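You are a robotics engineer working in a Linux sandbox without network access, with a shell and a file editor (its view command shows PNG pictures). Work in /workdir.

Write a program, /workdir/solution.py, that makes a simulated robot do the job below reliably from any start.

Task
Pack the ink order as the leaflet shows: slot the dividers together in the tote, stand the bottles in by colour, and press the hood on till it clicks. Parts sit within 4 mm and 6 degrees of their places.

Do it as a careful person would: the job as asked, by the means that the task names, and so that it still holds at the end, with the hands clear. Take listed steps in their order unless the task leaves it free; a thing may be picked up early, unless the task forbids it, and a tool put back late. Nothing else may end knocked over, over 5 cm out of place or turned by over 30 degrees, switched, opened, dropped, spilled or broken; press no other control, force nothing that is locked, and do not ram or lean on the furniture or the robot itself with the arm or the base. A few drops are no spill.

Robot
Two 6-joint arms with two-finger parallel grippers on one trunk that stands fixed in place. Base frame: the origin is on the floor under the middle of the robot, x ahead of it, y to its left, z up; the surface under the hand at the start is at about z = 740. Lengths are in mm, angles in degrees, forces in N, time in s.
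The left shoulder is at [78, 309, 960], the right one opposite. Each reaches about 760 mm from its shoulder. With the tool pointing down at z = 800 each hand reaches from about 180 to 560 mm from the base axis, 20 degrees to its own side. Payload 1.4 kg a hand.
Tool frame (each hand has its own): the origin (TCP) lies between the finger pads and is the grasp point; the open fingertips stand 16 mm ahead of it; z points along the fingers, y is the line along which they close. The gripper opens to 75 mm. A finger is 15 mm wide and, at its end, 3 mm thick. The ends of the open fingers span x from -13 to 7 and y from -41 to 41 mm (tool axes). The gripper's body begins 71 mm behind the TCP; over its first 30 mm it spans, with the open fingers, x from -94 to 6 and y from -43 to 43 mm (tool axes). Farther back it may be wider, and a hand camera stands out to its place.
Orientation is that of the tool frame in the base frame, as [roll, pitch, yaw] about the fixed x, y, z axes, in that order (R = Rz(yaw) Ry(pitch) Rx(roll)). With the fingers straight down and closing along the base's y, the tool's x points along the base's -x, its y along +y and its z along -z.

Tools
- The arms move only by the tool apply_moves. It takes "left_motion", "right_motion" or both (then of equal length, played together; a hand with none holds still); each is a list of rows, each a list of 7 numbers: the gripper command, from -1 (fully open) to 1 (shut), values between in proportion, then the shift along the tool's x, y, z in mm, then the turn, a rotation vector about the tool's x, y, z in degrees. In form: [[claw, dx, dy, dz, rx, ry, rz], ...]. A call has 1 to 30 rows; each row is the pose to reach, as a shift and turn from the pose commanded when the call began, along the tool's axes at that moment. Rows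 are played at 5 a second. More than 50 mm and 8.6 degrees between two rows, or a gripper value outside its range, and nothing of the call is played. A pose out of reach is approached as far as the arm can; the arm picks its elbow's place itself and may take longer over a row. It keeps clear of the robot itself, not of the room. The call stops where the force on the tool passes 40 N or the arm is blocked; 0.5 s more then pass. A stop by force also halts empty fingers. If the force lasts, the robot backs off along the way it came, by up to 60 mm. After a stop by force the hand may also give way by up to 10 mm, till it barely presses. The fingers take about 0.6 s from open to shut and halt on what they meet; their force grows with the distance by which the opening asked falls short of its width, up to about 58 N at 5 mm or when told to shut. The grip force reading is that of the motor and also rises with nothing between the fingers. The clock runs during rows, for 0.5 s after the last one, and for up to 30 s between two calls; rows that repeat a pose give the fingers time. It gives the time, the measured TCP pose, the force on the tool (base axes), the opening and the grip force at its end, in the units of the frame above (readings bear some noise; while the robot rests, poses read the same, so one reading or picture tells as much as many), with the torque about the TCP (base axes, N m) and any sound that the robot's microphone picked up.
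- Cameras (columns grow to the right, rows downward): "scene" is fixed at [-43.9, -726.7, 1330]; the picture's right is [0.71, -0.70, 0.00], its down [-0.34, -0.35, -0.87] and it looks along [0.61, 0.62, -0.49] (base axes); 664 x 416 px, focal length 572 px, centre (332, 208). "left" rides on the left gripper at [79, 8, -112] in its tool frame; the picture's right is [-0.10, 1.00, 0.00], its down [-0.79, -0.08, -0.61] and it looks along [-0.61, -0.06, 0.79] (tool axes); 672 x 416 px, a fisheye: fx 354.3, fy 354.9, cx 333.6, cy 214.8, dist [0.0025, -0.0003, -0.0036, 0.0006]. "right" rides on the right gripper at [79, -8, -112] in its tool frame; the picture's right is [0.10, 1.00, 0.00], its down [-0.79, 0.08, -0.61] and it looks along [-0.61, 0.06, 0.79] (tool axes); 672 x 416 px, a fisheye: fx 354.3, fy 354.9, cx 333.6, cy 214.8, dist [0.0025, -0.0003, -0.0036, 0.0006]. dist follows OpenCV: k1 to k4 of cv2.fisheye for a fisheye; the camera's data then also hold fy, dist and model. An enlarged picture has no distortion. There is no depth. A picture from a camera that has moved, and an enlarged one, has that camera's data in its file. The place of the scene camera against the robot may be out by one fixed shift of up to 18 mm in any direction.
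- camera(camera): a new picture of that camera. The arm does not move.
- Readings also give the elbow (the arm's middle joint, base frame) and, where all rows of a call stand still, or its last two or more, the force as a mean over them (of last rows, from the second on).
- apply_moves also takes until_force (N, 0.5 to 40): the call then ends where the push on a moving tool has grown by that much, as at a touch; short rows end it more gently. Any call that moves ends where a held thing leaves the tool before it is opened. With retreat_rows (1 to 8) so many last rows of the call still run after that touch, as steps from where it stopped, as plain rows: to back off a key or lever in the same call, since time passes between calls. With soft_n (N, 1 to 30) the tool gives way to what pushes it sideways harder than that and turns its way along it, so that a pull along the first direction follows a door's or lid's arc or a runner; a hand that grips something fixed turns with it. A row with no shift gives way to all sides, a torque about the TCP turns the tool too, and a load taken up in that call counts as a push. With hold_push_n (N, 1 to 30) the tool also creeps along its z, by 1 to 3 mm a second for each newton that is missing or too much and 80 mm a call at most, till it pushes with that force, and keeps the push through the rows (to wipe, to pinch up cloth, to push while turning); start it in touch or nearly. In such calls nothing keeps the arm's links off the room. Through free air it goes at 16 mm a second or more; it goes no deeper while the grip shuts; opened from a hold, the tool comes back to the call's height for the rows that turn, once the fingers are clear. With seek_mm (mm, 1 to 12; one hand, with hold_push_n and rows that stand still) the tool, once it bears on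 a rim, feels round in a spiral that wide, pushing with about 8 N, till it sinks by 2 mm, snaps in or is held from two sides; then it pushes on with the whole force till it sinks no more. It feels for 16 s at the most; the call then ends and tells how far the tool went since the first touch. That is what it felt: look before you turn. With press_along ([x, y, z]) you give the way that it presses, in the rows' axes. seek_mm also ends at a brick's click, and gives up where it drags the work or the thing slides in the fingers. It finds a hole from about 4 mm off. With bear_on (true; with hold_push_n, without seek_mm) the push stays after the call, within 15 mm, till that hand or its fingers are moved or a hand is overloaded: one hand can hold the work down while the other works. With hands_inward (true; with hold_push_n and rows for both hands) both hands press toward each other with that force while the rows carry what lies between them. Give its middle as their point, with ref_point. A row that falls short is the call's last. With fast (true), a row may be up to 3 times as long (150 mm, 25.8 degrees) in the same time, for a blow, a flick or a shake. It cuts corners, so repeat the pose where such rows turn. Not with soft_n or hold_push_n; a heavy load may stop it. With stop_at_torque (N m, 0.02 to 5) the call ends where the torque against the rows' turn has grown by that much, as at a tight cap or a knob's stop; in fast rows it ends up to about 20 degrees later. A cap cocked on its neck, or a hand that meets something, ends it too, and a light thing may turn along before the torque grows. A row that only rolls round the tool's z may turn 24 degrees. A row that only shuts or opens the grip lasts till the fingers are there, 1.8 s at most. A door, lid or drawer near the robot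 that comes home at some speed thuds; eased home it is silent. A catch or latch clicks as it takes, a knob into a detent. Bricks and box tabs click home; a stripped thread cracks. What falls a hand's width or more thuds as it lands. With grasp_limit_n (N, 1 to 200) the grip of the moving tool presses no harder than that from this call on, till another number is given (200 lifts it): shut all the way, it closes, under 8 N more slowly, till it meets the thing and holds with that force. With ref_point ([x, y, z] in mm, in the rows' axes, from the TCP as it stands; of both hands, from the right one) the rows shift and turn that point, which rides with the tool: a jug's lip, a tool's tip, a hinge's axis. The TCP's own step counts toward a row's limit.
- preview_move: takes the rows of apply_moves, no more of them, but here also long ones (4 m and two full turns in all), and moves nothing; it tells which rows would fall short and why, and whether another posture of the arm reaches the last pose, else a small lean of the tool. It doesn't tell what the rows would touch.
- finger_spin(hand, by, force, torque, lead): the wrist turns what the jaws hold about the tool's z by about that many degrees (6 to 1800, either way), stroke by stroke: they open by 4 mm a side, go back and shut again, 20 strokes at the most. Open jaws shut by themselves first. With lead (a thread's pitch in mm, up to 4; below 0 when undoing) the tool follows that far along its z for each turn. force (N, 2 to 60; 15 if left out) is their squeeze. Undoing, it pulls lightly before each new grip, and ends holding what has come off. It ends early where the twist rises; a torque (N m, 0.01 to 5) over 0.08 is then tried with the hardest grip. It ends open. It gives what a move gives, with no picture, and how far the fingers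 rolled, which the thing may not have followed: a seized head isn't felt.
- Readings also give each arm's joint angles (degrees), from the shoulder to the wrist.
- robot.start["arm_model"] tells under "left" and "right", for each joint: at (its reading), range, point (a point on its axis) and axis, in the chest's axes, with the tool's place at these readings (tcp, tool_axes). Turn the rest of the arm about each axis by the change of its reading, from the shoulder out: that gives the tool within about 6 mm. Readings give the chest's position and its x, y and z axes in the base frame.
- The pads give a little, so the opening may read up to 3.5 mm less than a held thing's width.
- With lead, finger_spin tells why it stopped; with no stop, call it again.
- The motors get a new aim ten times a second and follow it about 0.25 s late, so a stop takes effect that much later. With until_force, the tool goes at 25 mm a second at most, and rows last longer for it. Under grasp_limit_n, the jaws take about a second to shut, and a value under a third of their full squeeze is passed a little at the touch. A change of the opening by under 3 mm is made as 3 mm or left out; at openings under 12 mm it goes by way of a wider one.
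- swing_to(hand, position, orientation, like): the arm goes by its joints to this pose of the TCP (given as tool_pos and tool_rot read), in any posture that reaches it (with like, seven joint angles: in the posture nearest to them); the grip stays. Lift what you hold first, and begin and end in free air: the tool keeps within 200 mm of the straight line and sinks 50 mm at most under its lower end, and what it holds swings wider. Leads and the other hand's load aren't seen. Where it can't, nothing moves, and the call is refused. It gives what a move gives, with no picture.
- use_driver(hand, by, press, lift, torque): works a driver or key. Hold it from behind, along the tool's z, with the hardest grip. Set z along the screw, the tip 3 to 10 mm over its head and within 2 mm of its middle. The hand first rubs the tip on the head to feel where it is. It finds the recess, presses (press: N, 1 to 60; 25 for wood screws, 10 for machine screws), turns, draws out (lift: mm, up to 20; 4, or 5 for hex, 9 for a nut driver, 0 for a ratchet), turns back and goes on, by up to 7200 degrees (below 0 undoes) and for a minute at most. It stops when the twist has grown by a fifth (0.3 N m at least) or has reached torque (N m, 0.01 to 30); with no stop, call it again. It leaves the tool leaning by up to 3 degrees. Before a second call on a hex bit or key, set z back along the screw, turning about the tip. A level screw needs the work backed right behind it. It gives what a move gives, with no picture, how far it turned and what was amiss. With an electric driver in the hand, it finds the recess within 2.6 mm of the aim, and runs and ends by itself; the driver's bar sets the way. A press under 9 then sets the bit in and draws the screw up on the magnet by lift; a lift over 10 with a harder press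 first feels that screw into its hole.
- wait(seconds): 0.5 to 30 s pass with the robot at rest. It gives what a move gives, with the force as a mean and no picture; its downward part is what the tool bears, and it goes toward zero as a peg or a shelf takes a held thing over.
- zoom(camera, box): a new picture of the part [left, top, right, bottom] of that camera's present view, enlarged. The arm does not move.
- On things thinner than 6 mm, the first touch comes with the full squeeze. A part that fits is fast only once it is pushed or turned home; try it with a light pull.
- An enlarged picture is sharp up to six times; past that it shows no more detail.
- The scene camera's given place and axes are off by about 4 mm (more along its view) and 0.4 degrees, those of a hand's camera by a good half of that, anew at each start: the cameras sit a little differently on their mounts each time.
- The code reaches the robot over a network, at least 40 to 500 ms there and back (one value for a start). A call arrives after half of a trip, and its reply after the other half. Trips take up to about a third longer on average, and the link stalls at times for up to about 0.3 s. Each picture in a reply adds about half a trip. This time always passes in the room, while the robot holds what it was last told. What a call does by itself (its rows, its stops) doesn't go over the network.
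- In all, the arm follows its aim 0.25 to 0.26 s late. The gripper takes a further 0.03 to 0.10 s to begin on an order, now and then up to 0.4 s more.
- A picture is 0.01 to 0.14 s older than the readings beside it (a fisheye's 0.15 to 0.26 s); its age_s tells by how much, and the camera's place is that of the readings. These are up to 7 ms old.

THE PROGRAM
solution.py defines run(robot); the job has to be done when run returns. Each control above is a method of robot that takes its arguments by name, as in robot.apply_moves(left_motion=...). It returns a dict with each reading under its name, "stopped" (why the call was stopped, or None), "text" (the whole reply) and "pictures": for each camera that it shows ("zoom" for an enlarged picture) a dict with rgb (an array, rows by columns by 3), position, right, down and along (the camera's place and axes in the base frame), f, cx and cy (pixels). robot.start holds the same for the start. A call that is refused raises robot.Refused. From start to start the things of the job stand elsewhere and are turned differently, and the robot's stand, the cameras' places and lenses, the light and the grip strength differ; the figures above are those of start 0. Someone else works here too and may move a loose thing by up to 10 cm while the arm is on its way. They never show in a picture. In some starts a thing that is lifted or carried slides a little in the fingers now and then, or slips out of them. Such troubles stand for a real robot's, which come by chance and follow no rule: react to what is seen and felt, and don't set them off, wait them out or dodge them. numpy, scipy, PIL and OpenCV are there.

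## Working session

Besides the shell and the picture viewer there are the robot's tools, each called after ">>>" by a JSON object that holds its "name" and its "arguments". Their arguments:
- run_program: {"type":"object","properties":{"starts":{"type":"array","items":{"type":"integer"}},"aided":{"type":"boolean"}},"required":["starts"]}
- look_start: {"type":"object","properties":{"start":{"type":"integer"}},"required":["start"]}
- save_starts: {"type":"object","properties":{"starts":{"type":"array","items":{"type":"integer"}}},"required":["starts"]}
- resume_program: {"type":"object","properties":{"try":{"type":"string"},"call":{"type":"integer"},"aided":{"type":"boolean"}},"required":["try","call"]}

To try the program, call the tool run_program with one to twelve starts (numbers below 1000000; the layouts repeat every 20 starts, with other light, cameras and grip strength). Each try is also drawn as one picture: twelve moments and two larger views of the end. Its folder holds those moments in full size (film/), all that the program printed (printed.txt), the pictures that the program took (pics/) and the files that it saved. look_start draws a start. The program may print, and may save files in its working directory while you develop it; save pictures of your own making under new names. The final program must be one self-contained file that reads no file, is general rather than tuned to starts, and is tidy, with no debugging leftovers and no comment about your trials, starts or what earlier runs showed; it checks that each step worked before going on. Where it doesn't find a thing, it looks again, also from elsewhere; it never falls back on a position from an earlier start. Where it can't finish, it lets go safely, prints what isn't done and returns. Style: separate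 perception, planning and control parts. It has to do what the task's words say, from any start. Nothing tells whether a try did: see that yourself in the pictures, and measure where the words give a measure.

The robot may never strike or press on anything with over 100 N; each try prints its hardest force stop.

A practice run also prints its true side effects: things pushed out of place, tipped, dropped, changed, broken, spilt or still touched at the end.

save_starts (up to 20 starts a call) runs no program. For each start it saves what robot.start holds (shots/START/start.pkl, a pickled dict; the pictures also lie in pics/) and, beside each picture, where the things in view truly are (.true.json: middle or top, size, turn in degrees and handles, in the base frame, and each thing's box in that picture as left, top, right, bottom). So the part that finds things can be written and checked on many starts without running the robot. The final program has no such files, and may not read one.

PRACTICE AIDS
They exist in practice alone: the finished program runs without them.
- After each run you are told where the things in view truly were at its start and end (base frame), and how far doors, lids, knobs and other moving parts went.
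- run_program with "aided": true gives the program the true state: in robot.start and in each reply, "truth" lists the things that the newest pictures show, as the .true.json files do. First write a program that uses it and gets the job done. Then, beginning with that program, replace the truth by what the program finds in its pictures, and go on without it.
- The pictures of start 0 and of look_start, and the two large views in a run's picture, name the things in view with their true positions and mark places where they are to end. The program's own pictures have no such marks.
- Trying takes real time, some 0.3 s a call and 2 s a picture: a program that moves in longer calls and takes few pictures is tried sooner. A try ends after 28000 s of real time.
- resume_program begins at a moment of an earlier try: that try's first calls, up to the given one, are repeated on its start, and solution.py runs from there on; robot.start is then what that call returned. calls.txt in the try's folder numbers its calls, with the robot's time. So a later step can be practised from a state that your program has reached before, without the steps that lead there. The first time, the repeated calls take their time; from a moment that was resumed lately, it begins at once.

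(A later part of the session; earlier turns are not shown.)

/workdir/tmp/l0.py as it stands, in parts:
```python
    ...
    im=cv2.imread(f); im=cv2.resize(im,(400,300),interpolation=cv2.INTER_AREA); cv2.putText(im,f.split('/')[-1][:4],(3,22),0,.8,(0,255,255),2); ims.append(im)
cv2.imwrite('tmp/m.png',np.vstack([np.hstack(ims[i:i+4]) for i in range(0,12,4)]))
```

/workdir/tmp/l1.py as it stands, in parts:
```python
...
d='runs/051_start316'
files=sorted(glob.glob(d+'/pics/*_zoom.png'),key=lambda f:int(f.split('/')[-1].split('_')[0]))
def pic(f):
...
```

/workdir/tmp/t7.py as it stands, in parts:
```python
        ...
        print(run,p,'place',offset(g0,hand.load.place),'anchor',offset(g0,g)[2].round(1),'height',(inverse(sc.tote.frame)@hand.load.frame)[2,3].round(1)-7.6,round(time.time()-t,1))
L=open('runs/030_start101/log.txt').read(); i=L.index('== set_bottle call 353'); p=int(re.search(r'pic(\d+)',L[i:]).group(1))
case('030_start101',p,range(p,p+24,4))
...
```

>>> {"name": "run_program", "arguments": {"starts": [0,1,3,5,7,8,11,13,14,16,17,19], "aided": true}}

```text
start 0: the program ran to its end; ended at 893 s after 346 calls; force stops 0; side effects: none; picture: runs/053_start0/film.png
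truly, at the start (base frame, mm): short divider middle [563.0, 147.0, 782.0], turned 1.0 degrees; short divider middle [562.0, 185.0, 782.0], turned 1.0 degrees; short divider middle [562.0, 223.0, 782.0], turned 1.0 degrees; long divider middle [561.0, 261.0, 782.0], turned 1.0 degrees; long divider middle [561.0, 299.0, 782.0], turned 1.0 degrees; red ink bottle middle [515.0, -264.0, 791.0], turned -90.0 degrees; blue ink bottle middle [353.0, -134.0, 791.0], turned -54.0 degrees; blue ink bottle middle [366.0, -344.0, 791.0], turned -42.0 degrees; red ink bottle middle [631.0, -183.0, 791.0], turned 4.0 degrees; black ink bottle middle [378.0, -223.0, 791.0], turned -15.0 degrees; black ink bottle middle [515.0, -338.0, 791.0], turned 25.0 degrees; black ink bottle middle [440.0, -338.0, 791.0], turned 48.0 degrees; black ink bottle middle [619.0, -271.0, 791.0], turned 86.0 degrees; red ink bottle middle [436.0, -426.0, 791.0], turned 61.0 degrees; blue ink bottle middle [570.0, -437.0, 791.0], turned 141.0 degrees; blue ink bottle middle [459.0, -178.0, 791.0], turned 128.0 degrees
truly, at the end (base frame, mm): short divider middle [534.0, 41.0, 784.0], turned 0.0 degrees; short divider middle [534.0, -9.0, 784.0], turned 0.0 degrees; short divider middle [534.0, -59.0, 784.0], turned 0.0 degrees; long divider middle [509.0, -9.0, 784.0], turned -90.0 degrees; long divider middle [560.0, -9.0, 784.0], turned -90.0 degrees; red ink bottle middle [515.0, -264.0, 791.0], turned -90.0 degrees; blue ink bottle middle [353.0, -134.0, 791.0], turned -54.0 degrees; blue ink bottle middle [366.0, -344.0, 791.0], turned -42.0 degrees; red ink bottle middle [631.0, -183.0, 791.0], turned 4.0 degrees; black ink bottle middle [536.0, 67.0, 799.0], turned 15.0 degrees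; black ink bottle middle [535.0, -34.0, 799.0], turned 86.0 degrees; black ink bottle middle [536.0, 16.0, 799.0], turned 107.0 degrees; black ink bottle middle [495.0, -63.0, 871.0], turned 85.0 degrees; red ink bottle middle [436.0, -426.0, 791.0], turned 61.0 degrees; blue ink bottle middle [570.0, -437.0, 791.0], turned 141.0 degrees; blue ink bottle middle [459.0, -178.0, 791.0], turned 128.0 degrees
inject black bottle top
Setback with the black bottles: the black bottle slipped out of the fingers.
Setback with the black bottles: the black bottle is not where it was.
Setback with the black bottles: no way was found to put a black bottle in.
Setback with the black bottles: no way was found to put a black bottle in.
Setback with the black bottles: no way was found to put a black bottle in.
Setback with the black bottles: no way was found to put a black bottle in.
Not done: the black bottles, the blue bottles, the red bottles.
calls 347 t 892.7 cpu 294

start 1: the program ran to its end; ended at 2493 s after 824 calls; force stops 0; side effects: ink bottle1 on the floor; picture: runs/053_start1/film.png
truly, at the start (base frame, mm): short divider middle [526.0, 156.0, 782.0], turned 7.0 degrees; short divider middle [522.0, 194.0, 782.0], turned 7.0 degrees; short divider middle [517.0, 232.0, 782.0], turned 7.0 degrees; long divider middle [512.0, 269.0, 782.0], turned 7.0 degrees; long divider middle [507.0, 307.0, 782.0], turned 7.0 degrees; red ink bottle middle [511.0, -264.0, 791.0], turned -87.0 degrees; blue ink bottle middle [328.0, -131.0, 791.0], turned -31.0 degrees; blue ink bottle middle [435.0, -421.0, 791.0], turned -42.0 degrees; red ink bottle middle [613.0, -183.0, 791.0], turned -4.0 degrees; black ink bottle middle [421.0, -195.0, 791.0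], turned -31.0 degrees; black ink bottle middle [515.0, -343.0, 791.0], turned 25.0 degrees; black ink bottle middle [380.0, -303.0, 791.0], turned 77.0 degrees; black ink bottle middle [594.0, -266.0, 791.0], turned 82.0 degrees; red ink bottle middle [512.0, -438.0, 791.0], turned 112.0 degrees; blue ink bottle middle [666.0, -398.0, 791.0], turned 96.0 degrees; blue ink bottle middle [521.0, -197.0, 791.0], turned 145.0 degrees
truly, at the end (base frame, mm): short divider middle [534.0, 42.0, 784.0], turned 0.0 degrees; short divider middle [534.0, -9.0, 784.0], turned 1.0 degrees; short divider middle [534.0, -59.0, 784.0], turned -1.0 degrees; long divider middle [509.0, -8.0, 784.0], turned -90.0 degrees; long divider middle [559.0, -9.0, 784.0], turned -90.0 degrees; red ink bottle middle [511.0, -264.0, 791.0], turned -87.0 degrees; blue ink bottle middle [292.0, -371.0, 22.0], turned 79.0 degrees; blue ink bottle middle [585.0, -33.0, 799.0], turned 12.0 degrees; red ink bottle middle [613.0, -183.0, 791.0], turned -4.0 degrees; black ink bottle middle [535.0, -32.0, 799.0], turned 6.0 degrees; black ink bottle middle [534.0, -83.0, 799.0], turned 91.0 degrees; black ink bottle middle [535.0, 66.0, 799.0], turned 117.0 degrees; black ink bottle middle [534.0, 16.0, 799.0], turned 143.0 degrees; red ink bottle middle [512.0, -438.0, 791.0], turned 112.0 degrees; blue ink bottle middle [484.0, 15.0, 799.0], turned 136.0 degrees; blue ink bottle middle [585.0, 17.0, 799.0], turned 165.0 degrees
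inject black bottle lean
Setback with the black bottles: the black bottle slipped out of the fingers.
inject blue bottle lean
Setback with the blue bottles: the blue bottle slipped out of the fingers.
Setback with the blue bottles: a blue bottle was not found.
Setback with the blue bottles: a blue bottle was not found.
Setback with the blue bottles: a blue bottle was not found.
Setback with the blue bottles: a blue bottle was not found.
Setback with the blue bottles: a blue bottle was not found.
Not done: the blue bottles, the red bottles.
calls 825 t 2492.8 cpu 1127

start 3: the program ran to its end; ended at 1724 s after 720 calls; force stops 0; side effects: none; picture: runs/053_start3/film.png
truly, at the start (base frame, mm): short divider middle [522.0, 120.0, 782.0], turned 3.0 degrees; short divider middle [520.0, 158.0, 782.0], turned 3.0 degrees; short divider middle [518.0, 196.0, 782.0], turned 3.0 degrees; long divider middle [516.0, 234.0, 782.0], turned 3.0 degrees; long divider middle [514.0, 272.0, 782.0], turned 3.0 degrees; red ink bottle middle [504.0, -312.0, 791.0], turned -94.0 degrees; blue ink bottle middle [357.0, -145.0, 791.0], turned -39.0 degrees; blue ink bottle middle [326.0, -376.0, 791.0], turned -45.0 degrees; red ink bottle middle [669.0, -205.0, 791.0], turned 10.0 degrees; black ink bottle middle [376.0, -230.0, 791.0], turned -23.0 degrees; black ink bottle middle [515.0, -393.0, 791.0], turned 18.0 degrees; black ink bottle middle [436.0, -310.0, 791.0], turned 62.0 degrees; black ink bottle middle [652.0, -305.0, 791.0], turned 90.0 degrees; red ink bottle middle [421.0, -420.0, 791.0], turned 76.0 degrees; blue ink bottle middle [562.0, -489.0, 791.0], turned 84.0 degrees; blue ink bottle middle [528.0, -242.0, 791.0],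 turned 128.0 degrees
truly, at the end (base frame, mm): short divider middle [534.0, -10.0, 784.0], turned 1.0 degrees; short divider middle [535.0, -60.0, 784.0], turned 1.0 degrees; short divider middle [535.0, -111.0, 784.0], turned 1.0 degrees; long divider middle [509.0, -60.0, 784.0], turned -90.0 degrees; long divider middle [560.0, -60.0, 784.0], turned -90.0 degrees; red ink bottle middle [588.0, -134.0, 799.0], turned -46.0 degrees; blue ink bottle middle [584.0, -33.0, 799.0], turned -38.0 degrees; blue ink bottle middle [485.0, -34.0, 799.0], turned 45.0 degrees; red ink bottle middle [669.0, -205.0, 791.0], turned 10.0 degrees; black ink bottle middle [484.0, 14.0, 799.0], turned 23.0 degrees; black ink bottle middle [535.0, -33.0, 799.0], turned 87.0 degrees; black ink bottle middle [535.0, -134.0, 799.0], turned 101.0 degrees; black ink bottle middle [535.0, -88.0, 799.0], turned 156.0 degrees; red ink bottle middle [583.0, 17.0, 799.0], turned 89.0 degrees; blue ink bottle middle [587.0, -83.0, 799.0], turned 124.0 degrees; blue ink bottle middle [485.0, -84.0, 799.0], turned 156.0 degrees
inject black bottle lean
Setback with the black bottles: the black bottle slipped out of the fingers.
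inject blue bottle lean
Setback with the blue bottles: the blue bottle slipped out of the fingers.
inject red bottle top
Setback with the red bottles: the red bottle slipped out of the fingers.
Setback with the red bottles: no way was found to put a red bottle in.
Setback with the red bottles: no way was found to put a red bottle in.
Setback with the red bottles: no way was found to put a red bottle in.
Setback with the red bottles: no way was found to put a red bottle in.
Setback with the red bottles: no way was found to put a red bottle in.
Not done: the red bottles.
calls 721 t 1724.0 cpu 607

start 5: the program ran to its end; ended at 870 s after 362 calls; force stops 0; side effects: none; picture: runs/053_start5/film.png
truly, at the start (base frame, mm): short divider middle [538.0, 155.0, 782.0], turned -7.0 degrees; short divider middle [543.0, 193.0, 782.0], turned -7.0 degrees; short divider middle [548.0, 231.0, 782.0], turned -7.0 degrees; long divider middle [552.0, 269.0, 782.0], turned -7.0 degrees; long divider middle [557.0, 306.0, 782.0], turned -7.0 degrees; red ink bottle middle [508.0, -263.0, 791.0], turned -95.0 degrees; blue ink bottle middle [378.0, -137.0, 791.0], turned -62.0 degrees; blue ink bottle middle [356.0, -277.0, 791.0], turned -55.0 degrees; red ink bottle middle [607.0, -180.0, 791.0], turned -1.0 degrees; black ink bottle middle [439.0, -248.0, 791.0], turned -13.0 degrees; black ink bottle middle [515.0, -338.0, 791.0], turned 25.0 degrees; black ink bottle middle [435.0, -328.0, 791.0], turned 45.0 degrees; black ink bottle middle [579.0, -262.0, 791.0], turned 78.0 degrees; red ink bottle middle [466.0, -416.0, 791.0], turned 92.0 degrees; blue ink bottle middle [559.0, -452.0, 791.0], turned 129.0 degrees; blue ink bottle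 middle [536.0, -191.0, 791.0], turned 145.0 degrees
truly, at the end (base frame, mm): short divider middle [534.0, 41.0, 784.0], turned -1.0 degrees; short divider middle [534.0, -9.0, 784.0], turned 0.0 degrees; short divider middle [534.0, -59.0, 784.0], turned 0.0 degrees; long divider middle [560.0, -9.0, 784.0], turned -90.0 degrees; long divider middle [509.0, -8.0, 784.0], turned -90.0 degrees; red ink bottle middle [508.0, -263.0, 791.0], turned -95.0 degrees; blue ink bottle middle [378.0, -137.0, 791.0], turned -62.0 degrees; blue ink bottle middle [356.0, -277.0, 791.0], turned -55.0 degrees; red ink bottle middle [607.0, -180.0, 791.0], turned -1.0 degrees; black ink bottle middle [534.0, 67.0, 799.0], turned 17.0 degrees; black ink bottle middle [535.0, -35.0, 799.0], turned 85.0 degrees; black ink bottle middle [491.0, -148.0, 787.0], turned 133.0 degrees; black ink bottle middle [535.0, 17.0, 799.0], turned 135.0 degrees; red ink bottle middle [466.0, -416.0, 791.0], turned 92.0 degrees; blue ink bottle middle [559.0, -452.0, 791.0], turned 129.0 degrees; blue ink bottle middle [536.0, -191.0, 791.0], turned 145.0 degrees
inject black bottle lean
Setback with the black bottles: the black bottle slipped out of the fingers.
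Setback with the black bottles: the fingers did not close on the black bottle.
Setback with the black bottles: the fingers did not close on the black bottle.
Setback with the black bottles: the fingers did not close on the black bottle.
Setback with the black bottles: the fingers did not close on the black bottle.
Setback with the black bottles: the fingers did not close on the black bottle.
Not done: the black bottles, the blue bottles, the red bottles.
calls 363 t 869.9 cpu 276

start 7: the program ran to its end; ended at 1783 s after 570 calls; force stops 0; side effects: ink bottle7 on the floor; picture: runs/053_start7/film.png
truly, at the start (base frame, mm): short divider middle [521.0, 166.0, 782.0], turned -11.0 degrees; short divider middle [528.0, 203.0, 782.0], turned -11.0 degrees; short divider middle [535.0, 240.0, 782.0], turned -11.0 degrees; long divider middle [543.0, 278.0, 782.0], turned -11.0 degrees; long divider middle [550.0, 315.0, 782.0], turned -11.0 degrees; red ink bottle middle [503.0, -264.0, 791.0], turned -96.0 degrees; blue ink bottle middle [394.0, -119.0, 791.0], turned -68.0 degrees; blue ink bottle middle [413.0, -426.0, 791.0], turned -66.0 degrees; red ink bottle middle [673.0, -186.0, 791.0], turned -20.0 degrees; black ink bottle middle [360.0, -194.0, 791.0], turned 18.0 degrees; black ink bottle middle [518.0, -337.0, 791.0], turned 19.0 degrees; black ink bottle middle [328.0, -321.0, 791.0], turned 43.0 degrees; black ink bottle middle [671.0, -275.0, 791.0], turned 60.0 degrees; red ink bottle middle [405.0, -326.0, 791.0], turned 115.0 degrees; blue ink bottle middle [625.0, -456.0, 791.0], turned 83.0 degrees; blue ink bottle middle [506.0, -181.0, 791.0], turned 142.0 degrees
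truly, at the end (base frame, mm): short divider middle [535.0, -11.0, 784.0], turned -3.0 degrees; short divider middle [535.0, -61.0, 784.0], turned -3.0 degrees; short divider middle [535.0, 40.0, 784.0], turned -3.0 degrees; long divider middle [560.0, -12.0, 784.0], turned -90.0 degrees; long divider middle [509.0, -10.0, 784.0], turned -90.0 degrees; red ink bottle middle [503.0, -264.0, 791.0], turned -96.0 degrees; blue ink bottle middle [394.0, -119.0, 791.0], turned -68.0 degrees; blue ink bottle middle [413.0, -426.0, 791.0], turned -66.0 degrees; red ink bottle middle [356.0, 195.0, 791.0], turned 21.0 degrees; black ink bottle middle [534.0, 65.0, 799.0], turned 36.0 degrees; black ink bottle middle [535.0, 13.0, 799.0], turned 86.0 degrees; black ink bottle middle [536.0, -36.0, 799.0], turned 108.0 degrees; black ink bottle middle [737.0, 301.0, 22.0], turned -9.0 degrees; red ink bottle middle [405.0, -326.0, 791.0], turned 115.0 degrees; blue ink bottle middle [625.0, -456.0, 791.0], turned 83.0 degrees; blue ink bottle middle [506.0, -181.0, 791.0], turned 142.0 degrees
inject black bottle top
Setback with the black bottles: the black bottle slipped out of the fingers.
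Setback with the black bottles: no way was found to put a black bottle in.
Setback with the black bottles: a black bottle was not found.
Setback with the black bottles: a black bottle was not found.
Setback with the black bottles: a black bottle was not found.
Setback with the black bottles: a black bottle was not found.
Not done: the black bottles, the blue bottles, the red bottles.
calls 571 t 1782.9 cpu 860

start 8: the program ran to its end; ended at 2085 s after 857 calls; force stops 0; side effects: none; picture: runs/053_start8/film.png
truly, at the start (base frame, mm): short divider middle [510.0, 169.0, 782.0], turned -5.0 degrees; short divider middle [514.0, 207.0, 782.0], turned -5.0 degrees; short divider middle [517.0, 245.0, 782.0], turned -5.0 degrees; long divider middle [520.0, 283.0, 782.0], turned -5.0 degrees; long divider middle [524.0, 321.0, 782.0], turned -5.0 degrees; red ink bottle middle [509.0, -262.0, 791.0], turned -94.0 degrees; blue ink bottle middle [362.0, -120.0, 791.0], turned -93.0 degrees; blue ink bottle middle [351.0, -355.0, 791.0], turned -71.0 degrees; red ink bottle middle [634.0, -176.0, 791.0], turned -24.0 degrees; black ink bottle middle [392.0, -230.0, 791.0], turned 2.0 degrees; black ink bottle middle [515.0, -338.0, 791.0], turned 25.0 degrees; black ink bottle middle [430.0, -361.0, 791.0], turned 46.0 degrees; black ink bottle middle [635.0, -265.0, 791.0], turned 85.0 degrees; red ink bottle middle [514.0, -436.0, 791.0], turned 88.0 degrees; blue ink bottle middle [598.0, -450.0, 791.0], turned 119.0 degrees; blue ink bottle middle [516.0, -190.0, 791.0], turned 135.0 degrees
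truly, at the end (base frame, mm): short divider middle [535.0, 42.0, 784.0], turned 1.0 degrees; short divider middle [536.0, -9.0, 784.0], turned 0.0 degrees; short divider middle [536.0, -59.0, 784.0], turned -2.0 degrees; long divider middle [560.0, -9.0, 784.0], turned -90.0 degrees; long divider middle [511.0, -8.0, 784.0], turned -90.0 degrees; red ink bottle middle [584.0, 67.0, 799.0], turned -94.0 degrees; blue ink bottle middle [486.0, 16.0, 799.0], turned -86.0 degrees; blue ink bottle middle [586.0, 16.0, 799.0], turned -32.0 degrees; red ink bottle middle [584.0, -83.0, 799.0], turned -18.0 degrees; black ink bottle middle [536.0, -84.0, 799.0], turned -15.0 degrees; black ink bottle middle [536.0, 17.0, 799.0], turned 89.0 degrees; black ink bottle middle [535.0, 66.0, 799.0], turned 91.0 degrees; black ink bottle middle [535.0, -34.0, 799.0], turned 148.0 degrees; red ink bottle middle [486.0, 66.0, 799.0], turned 152.0 degrees; blue ink bottle middle [487.0, -33.0, 799.0], turned 101.0 degrees; blue ink bottle middle [584.0, -34.0, 799.0], turned 97.0 degrees
inject black bottle top
Setback with the black bottles: the black bottle slipped out of the fingers.
Setback with the black bottles: the black bottle is not where it was.
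inject red bottle lean
Setback with the black bottles: the red bottle slipped out of the fingers.
Setback with the black bottles: a black bottle was not found.
inject blue bottle lean
Setback with the blue bottles: the blue bottle slipped out of the fingers.
The order is packed.
calls 858 t 2085.1 cpu 754

start 11: the program ran to its end; ended at 732 s after 341 calls; force stops 0; side effects: none; picture: runs/053_start11/film.png
truly, at the start (base frame, mm): short divider middle [544.0, 114.0, 782.0], turned 4.0 degrees; short divider middle [542.0, 152.0, 782.0], turned 4.0 degrees; short divider middle [539.0, 190.0, 782.0], turned 4.0 degrees; long divider middle [537.0, 228.0, 782.0], turned 4.0 degrees; long divider middle [534.0, 266.0, 782.0], turned 4.0 degrees; red ink bottle middle [515.0, -314.0, 791.0], turned -90.0 degrees; blue ink bottle middle [359.0, -119.0, 791.0], turned -95.0 degrees; blue ink bottle middle [325.0, -336.0, 791.0], turned -73.0 degrees; red ink bottle middle [599.0, -237.0, 791.0], turned -31.0 degrees; black ink bottle middle [332.0, -221.0, 791.0], turned -15.0 degrees; black ink bottle middle [516.0, -380.0, 791.0], turned 28.0 degrees; black ink bottle middle [429.0, -351.0, 791.0], turned 35.0 degrees; black ink bottle middle [607.0, -306.0, 791.0], turned 83.0 degrees; red ink bottle middle [500.0, -504.0, 791.0], turned 104.0 degrees; blue ink bottle middle [625.0, -500.0, 791.0], turned 130.0 degrees; blue ink bottle middle [504.0, -243.0, 791.0], turned 165.0 degrees
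truly, at the end (base frame, mm): short divider middle [535.0, -8.0, 784.0], turned 0.0 degrees; short divider middle [534.0, -58.0, 784.0], turned -1.0 degrees; short divider middle [534.0, -109.0, 784.0], turned 0.0 degrees; long divider middle [510.0, -58.0, 784.0], turned -90.0 degrees; long divider middle [560.0, -58.0, 784.0], turned -90.0 degrees; red ink bottle middle [515.0, -314.0, 791.0], turned -90.0 degrees; blue ink bottle middle [359.0, -119.0, 791.0], turned -95.0 degrees; blue ink bottle middle [325.0, -336.0, 791.0], turned -73.0 degrees; red ink bottle middle [361.0, 87.0, 791.0], turned 18.0 degrees; black ink bottle middle [535.0, -34.0, 799.0], turned 31.0 degrees; black ink bottle middle [535.0, -82.0, 799.0], turned 95.0 degrees; black ink bottle middle [534.0, 18.0, 799.0], turned 72.0 degrees; black ink bottle middle [424.0, -29.0, 791.0], turned 123.0 degrees; red ink bottle middle [500.0, -504.0, 791.0], turned 104.0 degrees; blue ink bottle middle [625.0, -500.0, 791.0], turned 130.0 degrees; blue ink bottle middle [504.0, -243.0, 791.0], turned 165.0 degrees
inject black bottle lean
Setback with the black bottles: the black bottle slipped out of the fingers.
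Setback with the black bottles: no way was found to put a black bottle in.
Setback with the black bottles: no way was found to put a black bottle in.
Setback with the black bottles: no way was found to put a black bottle in.
Setback with the black bottles: no way was found to put a black bottle in.
Setback with the black bottles: no way was found to put a black bottle in.
Not done: the black bottles, the blue bottles, the red bottles.
calls 342 t 732.1 cpu 246

start 13: the program ran to its end; ended at 782 s after 334 calls; force stops 0; side effects: none; picture: runs/053_start13/film.png
truly, at the start (base frame, mm): short divider middle [546.0, 70.0, 782.0], turned -2.0 degrees; short divider middle [547.0, 108.0, 782.0], turned -2.0 degrees; short divider middle [549.0, 146.0, 782.0], turned -2.0 degrees; long divider middle [550.0, 184.0, 782.0], turned -2.0 degrees; long divider middle [551.0, 222.0, 782.0], turned -2.0 degrees; red ink bottle middle [509.0, -367.0, 791.0], turned -101.0 degrees; blue ink bottle middle [324.0, -192.0, 791.0], turned -30.0 degrees; blue ink bottle middle [444.0, -515.0, 791.0], turned -32.0 degrees; red ink bottle middle [600.0, -281.0, 791.0], turned -7.0 degrees; black ink bottle middle [408.0, -339.0, 791.0], turned -13.0 degrees; black ink bottle middle [515.0, -438.0, 791.0], turned 25.0 degrees; black ink bottle middle [384.0, -425.0, 791.0], turned 32.0 degrees; black ink bottle middle [620.0, -353.0, 791.0], turned 78.0 degrees; red ink bottle middle [515.0, -532.0, 791.0], turned 99.0 degrees; blue ink bottle middle [664.0, -544.0, 791.0], turned 110.0 degrees; blue ink bottle middle [487.0, -296.0, 791.0], turned 160.0 degrees
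truly, at the end (base frame, mm): short divider middle [534.0, -159.0, 784.0], turned 0.0 degrees; short divider middle [535.0, -59.0, 784.0], turned -1.0 degrees; short divider middle [535.0, -110.0, 784.0], turned -1.0 degrees; long divider middle [509.0, -109.0, 784.0], turned -90.0 degrees; long divider middle [559.0, -110.0, 784.0], turned -90.0 degrees; red ink bottle middle [509.0, -367.0, 791.0], turned -101.0 degrees; blue ink bottle middle [324.0, -192.0, 791.0], turned -30.0 degrees; blue ink bottle middle [444.0, -515.0, 791.0], turned -32.0 degrees; red ink bottle middle [600.0, -281.0, 791.0], turned -7.0 degrees; black ink bottle middle [535.0, -83.0, 799.0], turned 54.0 degrees; black ink bottle middle [535.0, -34.0, 799.0], turned 74.0 degrees; black ink bottle middle [647.0, -176.0, 787.0], turned 133.0 degrees; black ink bottle middle [620.0, -353.0, 791.0], turned 78.0 degrees; red ink bottle middle [515.0, -532.0, 791.0], turned 99.0 degrees; blue ink bottle middle [664.0, -544.0, 791.0], turned 110.0 degrees; blue ink bottle middle [487.0, -296.0, 791.0], turned 160.0 degrees
inject black bottle lean
Setback with the black bottles: the black bottle slipped out of the fingers.
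Setback with the black bottles: the fingers did not close on the black bottle.
Setback with the black bottles: the fingers did not close on the black bottle.
Setback with the black bottles: the fingers did not close on the black bottle.
Setback with the black bottles: the fingers did not close on the black bottle.
Setback with the black bottles: the fingers did not close on the black bottle.
Not done: the black bottles, the blue bottles, the red bottles.
calls 335 t 781.6 cpu 259

start 14: the program ran to its end; ended at 1488 s after 488 calls; force stops 0; side effects: none; picture: runs/053_start14/film.png
truly, at the start (base frame, mm): short divider middle [469.0, 214.0, 782.0], turned 4.0 degrees; short divider middle [466.0, 252.0, 782.0], turned 4.0 degrees; short divider middle [463.0, 290.0, 782.0], turned 4.0 degrees; long divider middle [461.0, 328.0, 782.0], turned 4.0 degrees; long divider middle [458.0, 366.0, 782.0], turned 4.0 degrees; red ink bottle middle [500.0, -212.0, 791.0], turned -92.0 degrees; blue ink bottle middle [382.0, -143.0, 791.0], turned -44.0 degrees; blue ink bottle middle [346.0, -314.0, 791.0], turned -11.0 degrees; red ink bottle middle [589.0, -140.0, 791.0], turned -24.0 degrees; black ink bottle middle [370.0, -219.0, 791.0], turned 7.0 degrees; black ink bottle middle [519.0, -282.0, 791.0], turned 23.0 degrees; black ink bottle middle [424.0, -305.0, 791.0], turned 45.0 degrees; black ink bottle middle [590.0, -214.0, 791.0], turned 71.0 degrees; red ink bottle middle [522.0, -381.0, 791.0], turned 95.0 degrees; blue ink bottle middle [706.0, -340.0, 791.0], turned 130.0 degrees; blue ink bottle middle [477.0, -136.0, 791.0], turned 148.0 degrees
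truly, at the end (base frame, mm): short divider middle [535.0, 91.0, 784.0], turned 0.0 degrees; short divider middle [535.0, 41.0, 784.0], turned 0.0 degrees; short divider middle [535.0, -10.0, 784.0], turned -1.0 degrees; long divider middle [560.0, 40.0, 784.0], turned -90.0 degrees; long divider middle [510.0, 41.0, 784.0], turned -90.0 degrees; red ink bottle middle [500.0, -212.0, 791.0], turned -92.0 degrees; blue ink bottle middle [382.0, -143.0, 791.0], turned -44.0 degrees; blue ink bottle middle [346.0, -314.0, 791.0], turned -11.0 degrees; red ink bottle middle [506.0, -485.0, 791.0], turned -64.0 degrees; black ink bottle middle [535.0, 114.0, 799.0], turned 45.0 degrees; black ink bottle middle [535.0, 14.0, 799.0], turned 96.0 degrees; black ink bottle middle [497.0, -35.0, 837.0], turned 43.0 degrees; black ink bottle middle [534.0, 64.0, 799.0], turned 121.0 degrees; red ink bottle middle [522.0, -381.0, 791.0], turned 95.0 degrees; blue ink bottle middle [706.0, -340.0, 791.0], turned 130.0 degrees; blue ink bottle middle [477.0, -136.0, 791.0], turned 148.0 degrees
inject black bottle top
Setback with the black bottles: the black bottle slipped out of the fingers.
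Setback with the black bottles: the black bottle is not where it was.
Setback with the black bottles: a black bottle was not found.
Setback with the black bottles: a black bottle was not found.
Setback with the black bottles: no way was found to put a black bottle in.
Setback with the black bottles: no way was found to put a black bottle in.
Not done: the black bottles, the blue bottles, the red bottles.
calls 489 t 1487.8 cpu 695

start 16: the program ran to its end; ended at 1195 s after 420 calls; force stops 0; side effects: none; picture: runs/053_start16/film.png
truly, at the start (base frame, mm): short divider middle [532.0, 160.0, 782.0], turned -6.0 degrees; short divider middle [536.0, 198.0, 782.0], turned -6.0 degrees; short divider middle [540.0, 236.0, 782.0], turned -6.0 degrees; long divider middle [544.0, 274.0, 782.0], turned -6.0 degrees; long divider middle [548.0, 311.0, 782.0], turned -6.0 degrees; red ink bottle middle [508.0, -267.0, 791.0], turned -92.0 degrees; blue ink bottle middle [361.0, -132.0, 791.0], turned -55.0 degrees; blue ink bottle middle [360.0, -293.0, 791.0], turned -8.0 degrees; red ink bottle middle [590.0, -190.0, 791.0], turned -21.0 degrees; black ink bottle middle [408.0, -219.0, 791.0], turned -11.0 degrees; black ink bottle middle [515.0, -338.0, 791.0], turned 25.0 degrees; black ink bottle middle [439.0, -338.0, 791.0], turned 74.0 degrees; black ink bottle middle [579.0, -262.0, 791.0], turned 76.0 degrees; red ink bottle middle [500.0, -431.0, 791.0], turned 65.0 degrees; blue ink bottle middle [584.0, -452.0, 791.0], turned 110.0 degrees; blue ink bottle middle [494.0, -199.0, 791.0], turned 140.0 degrees
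truly, at the end (base frame, mm): short divider middle [535.0, 39.0, 784.0], turned 1.0 degrees; short divider middle [535.0, -11.0, 784.0], turned 2.0 degrees; short divider middle [535.0, -61.0, 784.0], turned 1.0 degrees; long divider middle [560.0, -10.0, 784.0], turned -90.0 degrees; long divider middle [510.0, -12.0, 784.0], turned -90.0 degrees; red ink bottle middle [508.0, -267.0, 791.0], turned -92.0 degrees; blue ink bottle middle [361.0, -132.0, 791.0], turned -55.0 degrees; blue ink bottle middle [360.0, -293.0, 791.0], turned -8.0 degrees; red ink bottle middle [590.0, -190.0, 791.0], turned -21.0 degrees; black ink bottle middle [535.0, 66.0, 799.0], turned 21.0 degrees; black ink bottle middle [536.0, -34.0, 799.0], turned 130.0 degrees; black ink bottle middle [652.0, -21.0, 787.0], turned 84.0 degrees; black ink bottle middle [535.0, 15.0, 799.0], turned 118.0 degrees; red ink bottle middle [500.0, -431.0, 791.0], turned 65.0 degrees; blue ink bottle middle [584.0, -452.0, 791.0], turned 110.0 degrees; blue ink bottle middle [494.0, -199.0, 791.0], turned 140.0 degrees
inject black bottle top
Setback with the black bottles: the black bottle slipped out of the fingers.
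Setback with the black bottles: no way was found to put a black bottle in.
Setback with the black bottles: the fingers did not close on the black bottle.
Setback with the black bottles: no way was found to put a black bottle in.
Setback with the black bottles: no way was found to put a black bottle in.
Setback with the black bottles: no way was found to put a black bottle in.
Not done: the black bottles, the blue bottles, the red bottles.
calls 421 t 1195.0 cpu 456

start 17: the program ran to its end; ended at 1329 s after 604 calls; force stops 0; side effects: none; picture: runs/053_start17/film.png
truly, at the start (base frame, mm): short divider middle [531.0, 155.0, 782.0], turned 1.0 degrees; short divider middle [530.0, 193.0, 782.0], turned 1.0 degrees; short divider middle [529.0, 231.0, 782.0], turned 1.0 degrees; long divider middle [528.0, 269.0, 782.0], turned 1.0 degrees; long divider middle [527.0, 307.0, 782.0], turned 1.0 degrees; red ink bottle middle [499.0, -265.0, 791.0], turned -91.0 degrees; blue ink bottle middle [349.0, -167.0, 791.0], turned -96.0 degrees; blue ink bottle middle [403.0, -442.0, 791.0], turned -35.0 degrees; red ink bottle middle [622.0, -192.0, 791.0], turned -17.0 degrees; black ink bottle middle [338.0, -259.0, 791.0], turned -3.0 degrees; black ink bottle middle [515.0, -338.0, 791.0], turned 25.0 degrees; black ink bottle middle [424.0, -210.0, 791.0], turned 11.0 degrees; black ink bottle middle [614.0, -261.0, 791.0], turned 86.0 degrees; red ink bottle middle [503.0, -438.0, 791.0], turned 96.0 degrees; blue ink bottle middle [693.0, -352.0, 791.0], turned 115.0 degrees; blue ink bottle middle [498.0, -186.0, 791.0], turned 135.0 degrees
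truly, at the end (base frame, mm): short divider middle [535.0, 40.0, 784.0], turned 0.0 degrees; short divider middle [535.0, -10.0, 784.0], turned 2.0 degrees; short divider middle [535.0, -61.0, 784.0], turned 0.0 degrees; long divider middle [510.0, -11.0, 784.0], turned -90.0 degrees; long divider middle [560.0, -10.0, 784.0], turned -90.0 degrees; red ink bottle middle [499.0, -265.0, 791.0], turned -91.0 degrees; blue ink bottle middle [586.0, -35.0, 799.0], turned -83.0 degrees; blue ink bottle middle [702.0, -139.0, 762.0], turned -106.0 degrees; red ink bottle middle [411.0, -478.0, 791.0], turned -57.0 degrees; black ink bottle middle [534.0, -85.0, 799.0], turned 59.0 degrees; black ink bottle middle [536.0, 14.0, 799.0], turned 88.0 degrees; black ink bottle middle [536.0, 66.0, 799.0], turned 41.0 degrees; black ink bottle middle [537.0, -35.0, 799.0], turned 123.0 degrees; red ink bottle middle [503.0, -438.0, 791.0], turned 96.0 degrees; blue ink bottle middle [484.0, 16.0, 799.0], turned 165.0 degrees; blue ink bottle middle [584.0, 16.0, 799.0], turned 152.0 degrees
Setback with the black bottles: the black bottle slipped out of the fingers.
inject black bottle lean
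Setback with the black bottles: the black bottle slipped out of the fingers.
inject blue bottle top
Setback with the blue bottles: the blue bottle slipped out of the fingers.
Setback with the blue bottles: no way was found to put a blue bottle in.
Setback with the blue bottles: no way was found to put a blue bottle in.
Setback with the blue bottles: no way was found to put a blue bottle in.
Setback with the blue bottles: no way was found to put a blue bottle in.
Setback with the blue bottles: no way was found to put a blue bottle in.
Not done: the blue bottles, the red bottles.
calls 605 t 1329.3 cpu 458

start 19: the program ran to its end; ended at 2486 s after 915 calls; force stops 0; side effects: none; picture: runs/053_start19/film.png
truly, at the start (base frame, mm): short divider middle [531.0, 111.0, 782.0], turned 6.0 degrees; short divider middle [527.0, 149.0, 782.0], turned 6.0 degrees; short divider middle [523.0, 187.0, 782.0], turned 6.0 degrees; long divider middle [519.0, 225.0, 782.0], turned 6.0 degrees; long divider middle [516.0, 263.0, 782.0], turned 6.0 degrees; red ink bottle middle [554.0, -312.0, 791.0], turned -101.0 degrees; blue ink bottle middle [366.0, -166.0, 791.0], turned -57.0 degrees; blue ink bottle middle [466.0, -479.0, 791.0], turned -55.0 degrees; red ink bottle middle [641.0, -236.0, 791.0], turned -30.0 degrees; black ink bottle middle [389.0, -252.0, 791.0], turned -20.0 degrees; black ink bottle middle [457.0, -299.0, 791.0], turned -11.0 degrees; black ink bottle middle [463.0, -402.0, 791.0], turned 49.0 degrees; black ink bottle middle [714.0, -319.0, 791.0], turned 56.0 degrees; red ink bottle middle [567.0, -481.0, 791.0], turned 91.0 degrees; blue ink bottle middle [715.0, -481.0, 791.0], turned 105.0 degrees; blue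 ink bottle middle [526.0, -244.0, 791.0], turned 167.0 degrees
truly, at the end (base frame, mm): short divider middle [585.0, -109.0, 784.0], turned 0.0 degrees; short divider middle [585.0, -10.0, 784.0], turned 1.0 degrees; short divider middle [585.0, -59.0, 784.0], turned 0.0 degrees; long divider middle [560.0, -59.0, 784.0], turned -90.0 degrees; long divider middle [609.0, -60.0, 784.0], turned -90.0 degrees; red ink bottle middle [634.0, 17.0, 799.0], turned -102.0 degrees; blue ink bottle middle [636.0, -85.0, 799.0], turned -69.0 degrees; blue ink bottle middle [534.0, -35.0, 799.0], turned -6.0 degrees; red ink bottle middle [535.0, 16.0, 799.0], turned 26.0 degrees; black ink bottle middle [585.0, 17.0, 799.0], turned 1.0 degrees; black ink bottle middle [586.0, -33.0, 799.0], turned 46.0 degrees; black ink bottle middle [585.0, -133.0, 799.0], turned -119.0 degrees; black ink bottle middle [583.0, -84.0, 799.0], turned 89.0 degrees; red ink bottle middle [535.0, -133.0, 799.0], turned 72.0 degrees; blue ink bottle middle [534.0, -83.0, 799.0], turned 134.0 degrees; blue ink bottle middle [634.0, -34.0, 799.0], turned 180.0 degrees
inject black bottle top
Setback with the black bottles: the black bottle slipped out of the fingers.
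Setback with the black bottles: a black bottle was not found.
inject blue bottle lean
Setback with the blue bottles: the blue bottle slipped out of the fingers.
inject red bottle lean
Setback with the red bottles: the red bottle slipped out of the fingers.
The order is packed.
calls 916 t 2485.5 cpu 833
```

```bash
cd /workdir && for s in 5 13 11; do echo "#### $s"; sed -n '/!! inject/,$p' runs/053_start$s/log.txt | grep -E "^!!|^ plan|propped|^== (take|set_down|survey_b|inspect)|  bottles|steer" | grep -v done | cut -c1-190 | awk '!/  bottles/ || (++n%7==0)' | head -22; done
```

```text
#### 5
!! inject black bottle lean [-52 -185 15]
!! Setback with the black bottles: the black bottle slipped out of the fingers. call 237 t 475
== survey_bottles call 237 t 475
  bottles blu[547 -466] red[452 -428] blu[370 -143] blu[527 -198] blu[346 -282] red[499 -270] red[615 -369] red[599 -188] 11
== inspect_cells call 251 t 530
 plan black bottle right g0 lean38 cost40 from[578 -93] to[527 -91 748] tilt0
== take_bottle black bottle call 255 t 544
  steer True left[1.4 -1.9 6.9 0.0 -0.1 -0.1]
  steer True left[1.4 -0.3 0.8 -0.0 -0.2 0.1]
!! Setback with the black bottles: the fingers did not close on the black bottle. call 261 t 559
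== survey_bottles call 262 t 561
  bottles blu[546 -466] red[452 -428] blu[370 -143] blu[527 -198] blu[346 -281] red[499 -270] red[615 -369] red[598 -188] 11
== inspect_cells call 276 t 616
 plan black bottle right g0 lean35 cost41 from[578 -94] to[526 -91 748] tilt0
== take_bottle black bottle call 280 t 629
  steer True left[3.4 0.3 7.4 -0.1 -0.1 -0.1]
  steer True left[0.2 0.4 0.6 -0.2 0.2 -0.0]
!! Setback with the black bottles: the fingers did not close on the black bottle. call 286 t 644
== survey_bottles call 287 t 646
  bottles blu[546 -466] red[452 -428] blu[370 -143] blu[526 -198] blu[346 -282] red[498 -270] red[614 -369] red[598 -188] 11
== inspect_cells call 301 t 692
 plan black bottle right g0 lean35 cost41 from[578 -94] to[526 -91 748] tilt0
#### 13
!! inject black bottle lean [152 -64 15]
!! Setback with the black bottles: the black bottle slipped out of the fingers. call 216 t 414
== survey_bottles call 216 t 414
  bottles red[616 -433] blu[439 -516] red[510 -534] blu[661 -547] blu[482 -298] bla[617 -356] red[596 -284] blu[319 -195] red[504 -370] 11
== inspect_cells call 231 t 470
 plan black bottle right g0 lean35 cost35 from[577 -194] to[530 -137 748] tilt0
== take_bottle black bottle call 233 t 478
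  steer True left[3.9 1.3 3.5 0.2 -0.6 -0.0]
  steer True left[0.4 -0.1 -1.5 0.3 -0.5 -0.1]
!! Setback with the black bottles: the fingers did not close on the black bottle. call 239 t 492
== survey_bottles call 240 t 494
  bottles red[502 -370] blu[436 -517] red[508 -535] blu[659 -549] red[612 -435] blu[481 -299] bla[616 -357] red[595 -285] blu[318 -195] 11
== inspect_cells call 254 t 547
 plan black bottle right g0 lean38 cost41 from[578 -190] to[529 -137 748] tilt0
== take_bottle black bottle call 256 t 554
  steer True left[1.7 1.5 4.3 -0.1 -0.5 -0.1]
  steer True left[-0.3 -1.3 0.5 -0.3 -0.4 0.6]
!! Setback with the black bottles: the fingers did not close on the black bottle. call 264 t 570
== survey_bottles call 265 t 572
  bottles blu[435 -517] red[507 -535] red[612 -435] blu[658 -549] blu[481 -299] bla[615 -357] red[594 -285] blu[317 -195] red[502 -370] 11
== inspect_cells call 279 t 624
 plan black bottle right g0 lean35 cost42 from[579 -191] to[529 -138 748] tilt0
#### 11
!! inject black bottle lean [-155 37 15]
!! Setback with the black bottles: the black bottle slipped out of the fingers. call 261 t 470
== survey_bottles call 261 t 470
  bottles bla[510 -382] red[493 -506] blu[619 -503] red[600 -423] blu[497 -246] blu[355 -120] red[507 -317] blu[317 -334] red[593 -241] 11
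== inspect_cells call 275 t 525
== survey_bottles call 282 t 553
 plan black bottle right g0 lean28 cost23 from[511 -382] to[531 -88 748] tilt0
== take_bottle black bottle call 286 t 561
  steer True left[5.2 -6.2 -0.4 -0.1 -0.2 -0.0]
  steer True left[-1.9 0.4 1.2 0.1 -0.1 0.0]
 plan none
 plan plan_raising none
 plan plan_clearing red bottle right g0 lean25 cost1 from[593 -241] to[360 84 740] tilt0
== take_bottle red bottle call 314 t 629
  steer True left[5.1 -6.6 2.5 0.2 -0.1 0.3]
  steer True left[2.3 2.5 2.5 0.0 0.2 0.0]
== set_down call 320 t 646
 plan none
 plan plan_raising none
 plan plan_clearing none
!! Setback with the black bottles: no way was found to put a black bottle in. call 325 t 660
== survey_bottles call 325 t 660
```

```bash
cd /workdir && export OMP_NUM_THREADS=1 && cat > tmp/l2.py <<'E'
import glob,cv2,numpy as np,sys,re
ims=[]
for s in sys.argv[2:]:
    d=f'runs/{sys.argv[1]}_start{s}';log=open(d+'/log.txt').read()
    files=sorted(glob.glob(d+'/pics/*_zoom.png'),key=lambda f:int(f.split('/')[-1].split('_')[0]))
    i=log.rindex('!! inject');i=log.index('== inspect_cells',i);n=int(re.search(r'pic(\d+)',log[i:]).group(1))
    im=cv2.imread(files[n-1]);im=np.clip(255*(im/np.percentile(im,98))**0.7,0,255).astype(np.uint8);H,W=im.shape[:2]
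    im=cv2.resize(im[int(.3*H):int(.95*H),int(.25*W):],(500,330),interpolation=cv2.INTER_AREA);cv2.putText(im,f'{s} pic{n}',(3,22),0,.7,(0,255,255),2);ims.append(im)
while len(ims)%3: ims.append(ims[0]*0)
cv2.imwrite('tmp/m.png',np.vstack([np.hstack(ims[i:i+3]) for i in range(0,len(ims),3)]))
E
python tmp/l2.py 053 0 3 5 7 11 13 14 16 17
```

```text
(no output)
```

```bash
cd /workdir && md5sum solution.py clean_050.py && ls && wc -l src/* && cat mk.sh && diff -r src src_050 | wc -l
```

```text
870875108cb6cdc6892927ec72506f11  solution.py
ca0dece024d417f24fb53b0f47a68e0e  clean_050.py
clean_038.py
clean_041.py
clean_050.py
dev
mk.sh
pics
runs
shots
solution.py
src
src_036
src_038
src_041
src_050
start0
tmp
   264 src/10_geometry.py
   164 src/20_models.py
    63 src/25_kinematics.py
   292 src/30_vision.py
   432 src/40_scene.py
   388 src/50_planning.py
   225 src/60_control.py
   625 src/70_job.py
  2453 total
#!/bin/bash
# mk.sh [extra dev files]: build solution.py
cd /workdir && cat src/[0-9]*.py "$@" > solution.py && python -c "import ast;ast.parse(open('solution.py').read())" && wc -l solution.py
159
```

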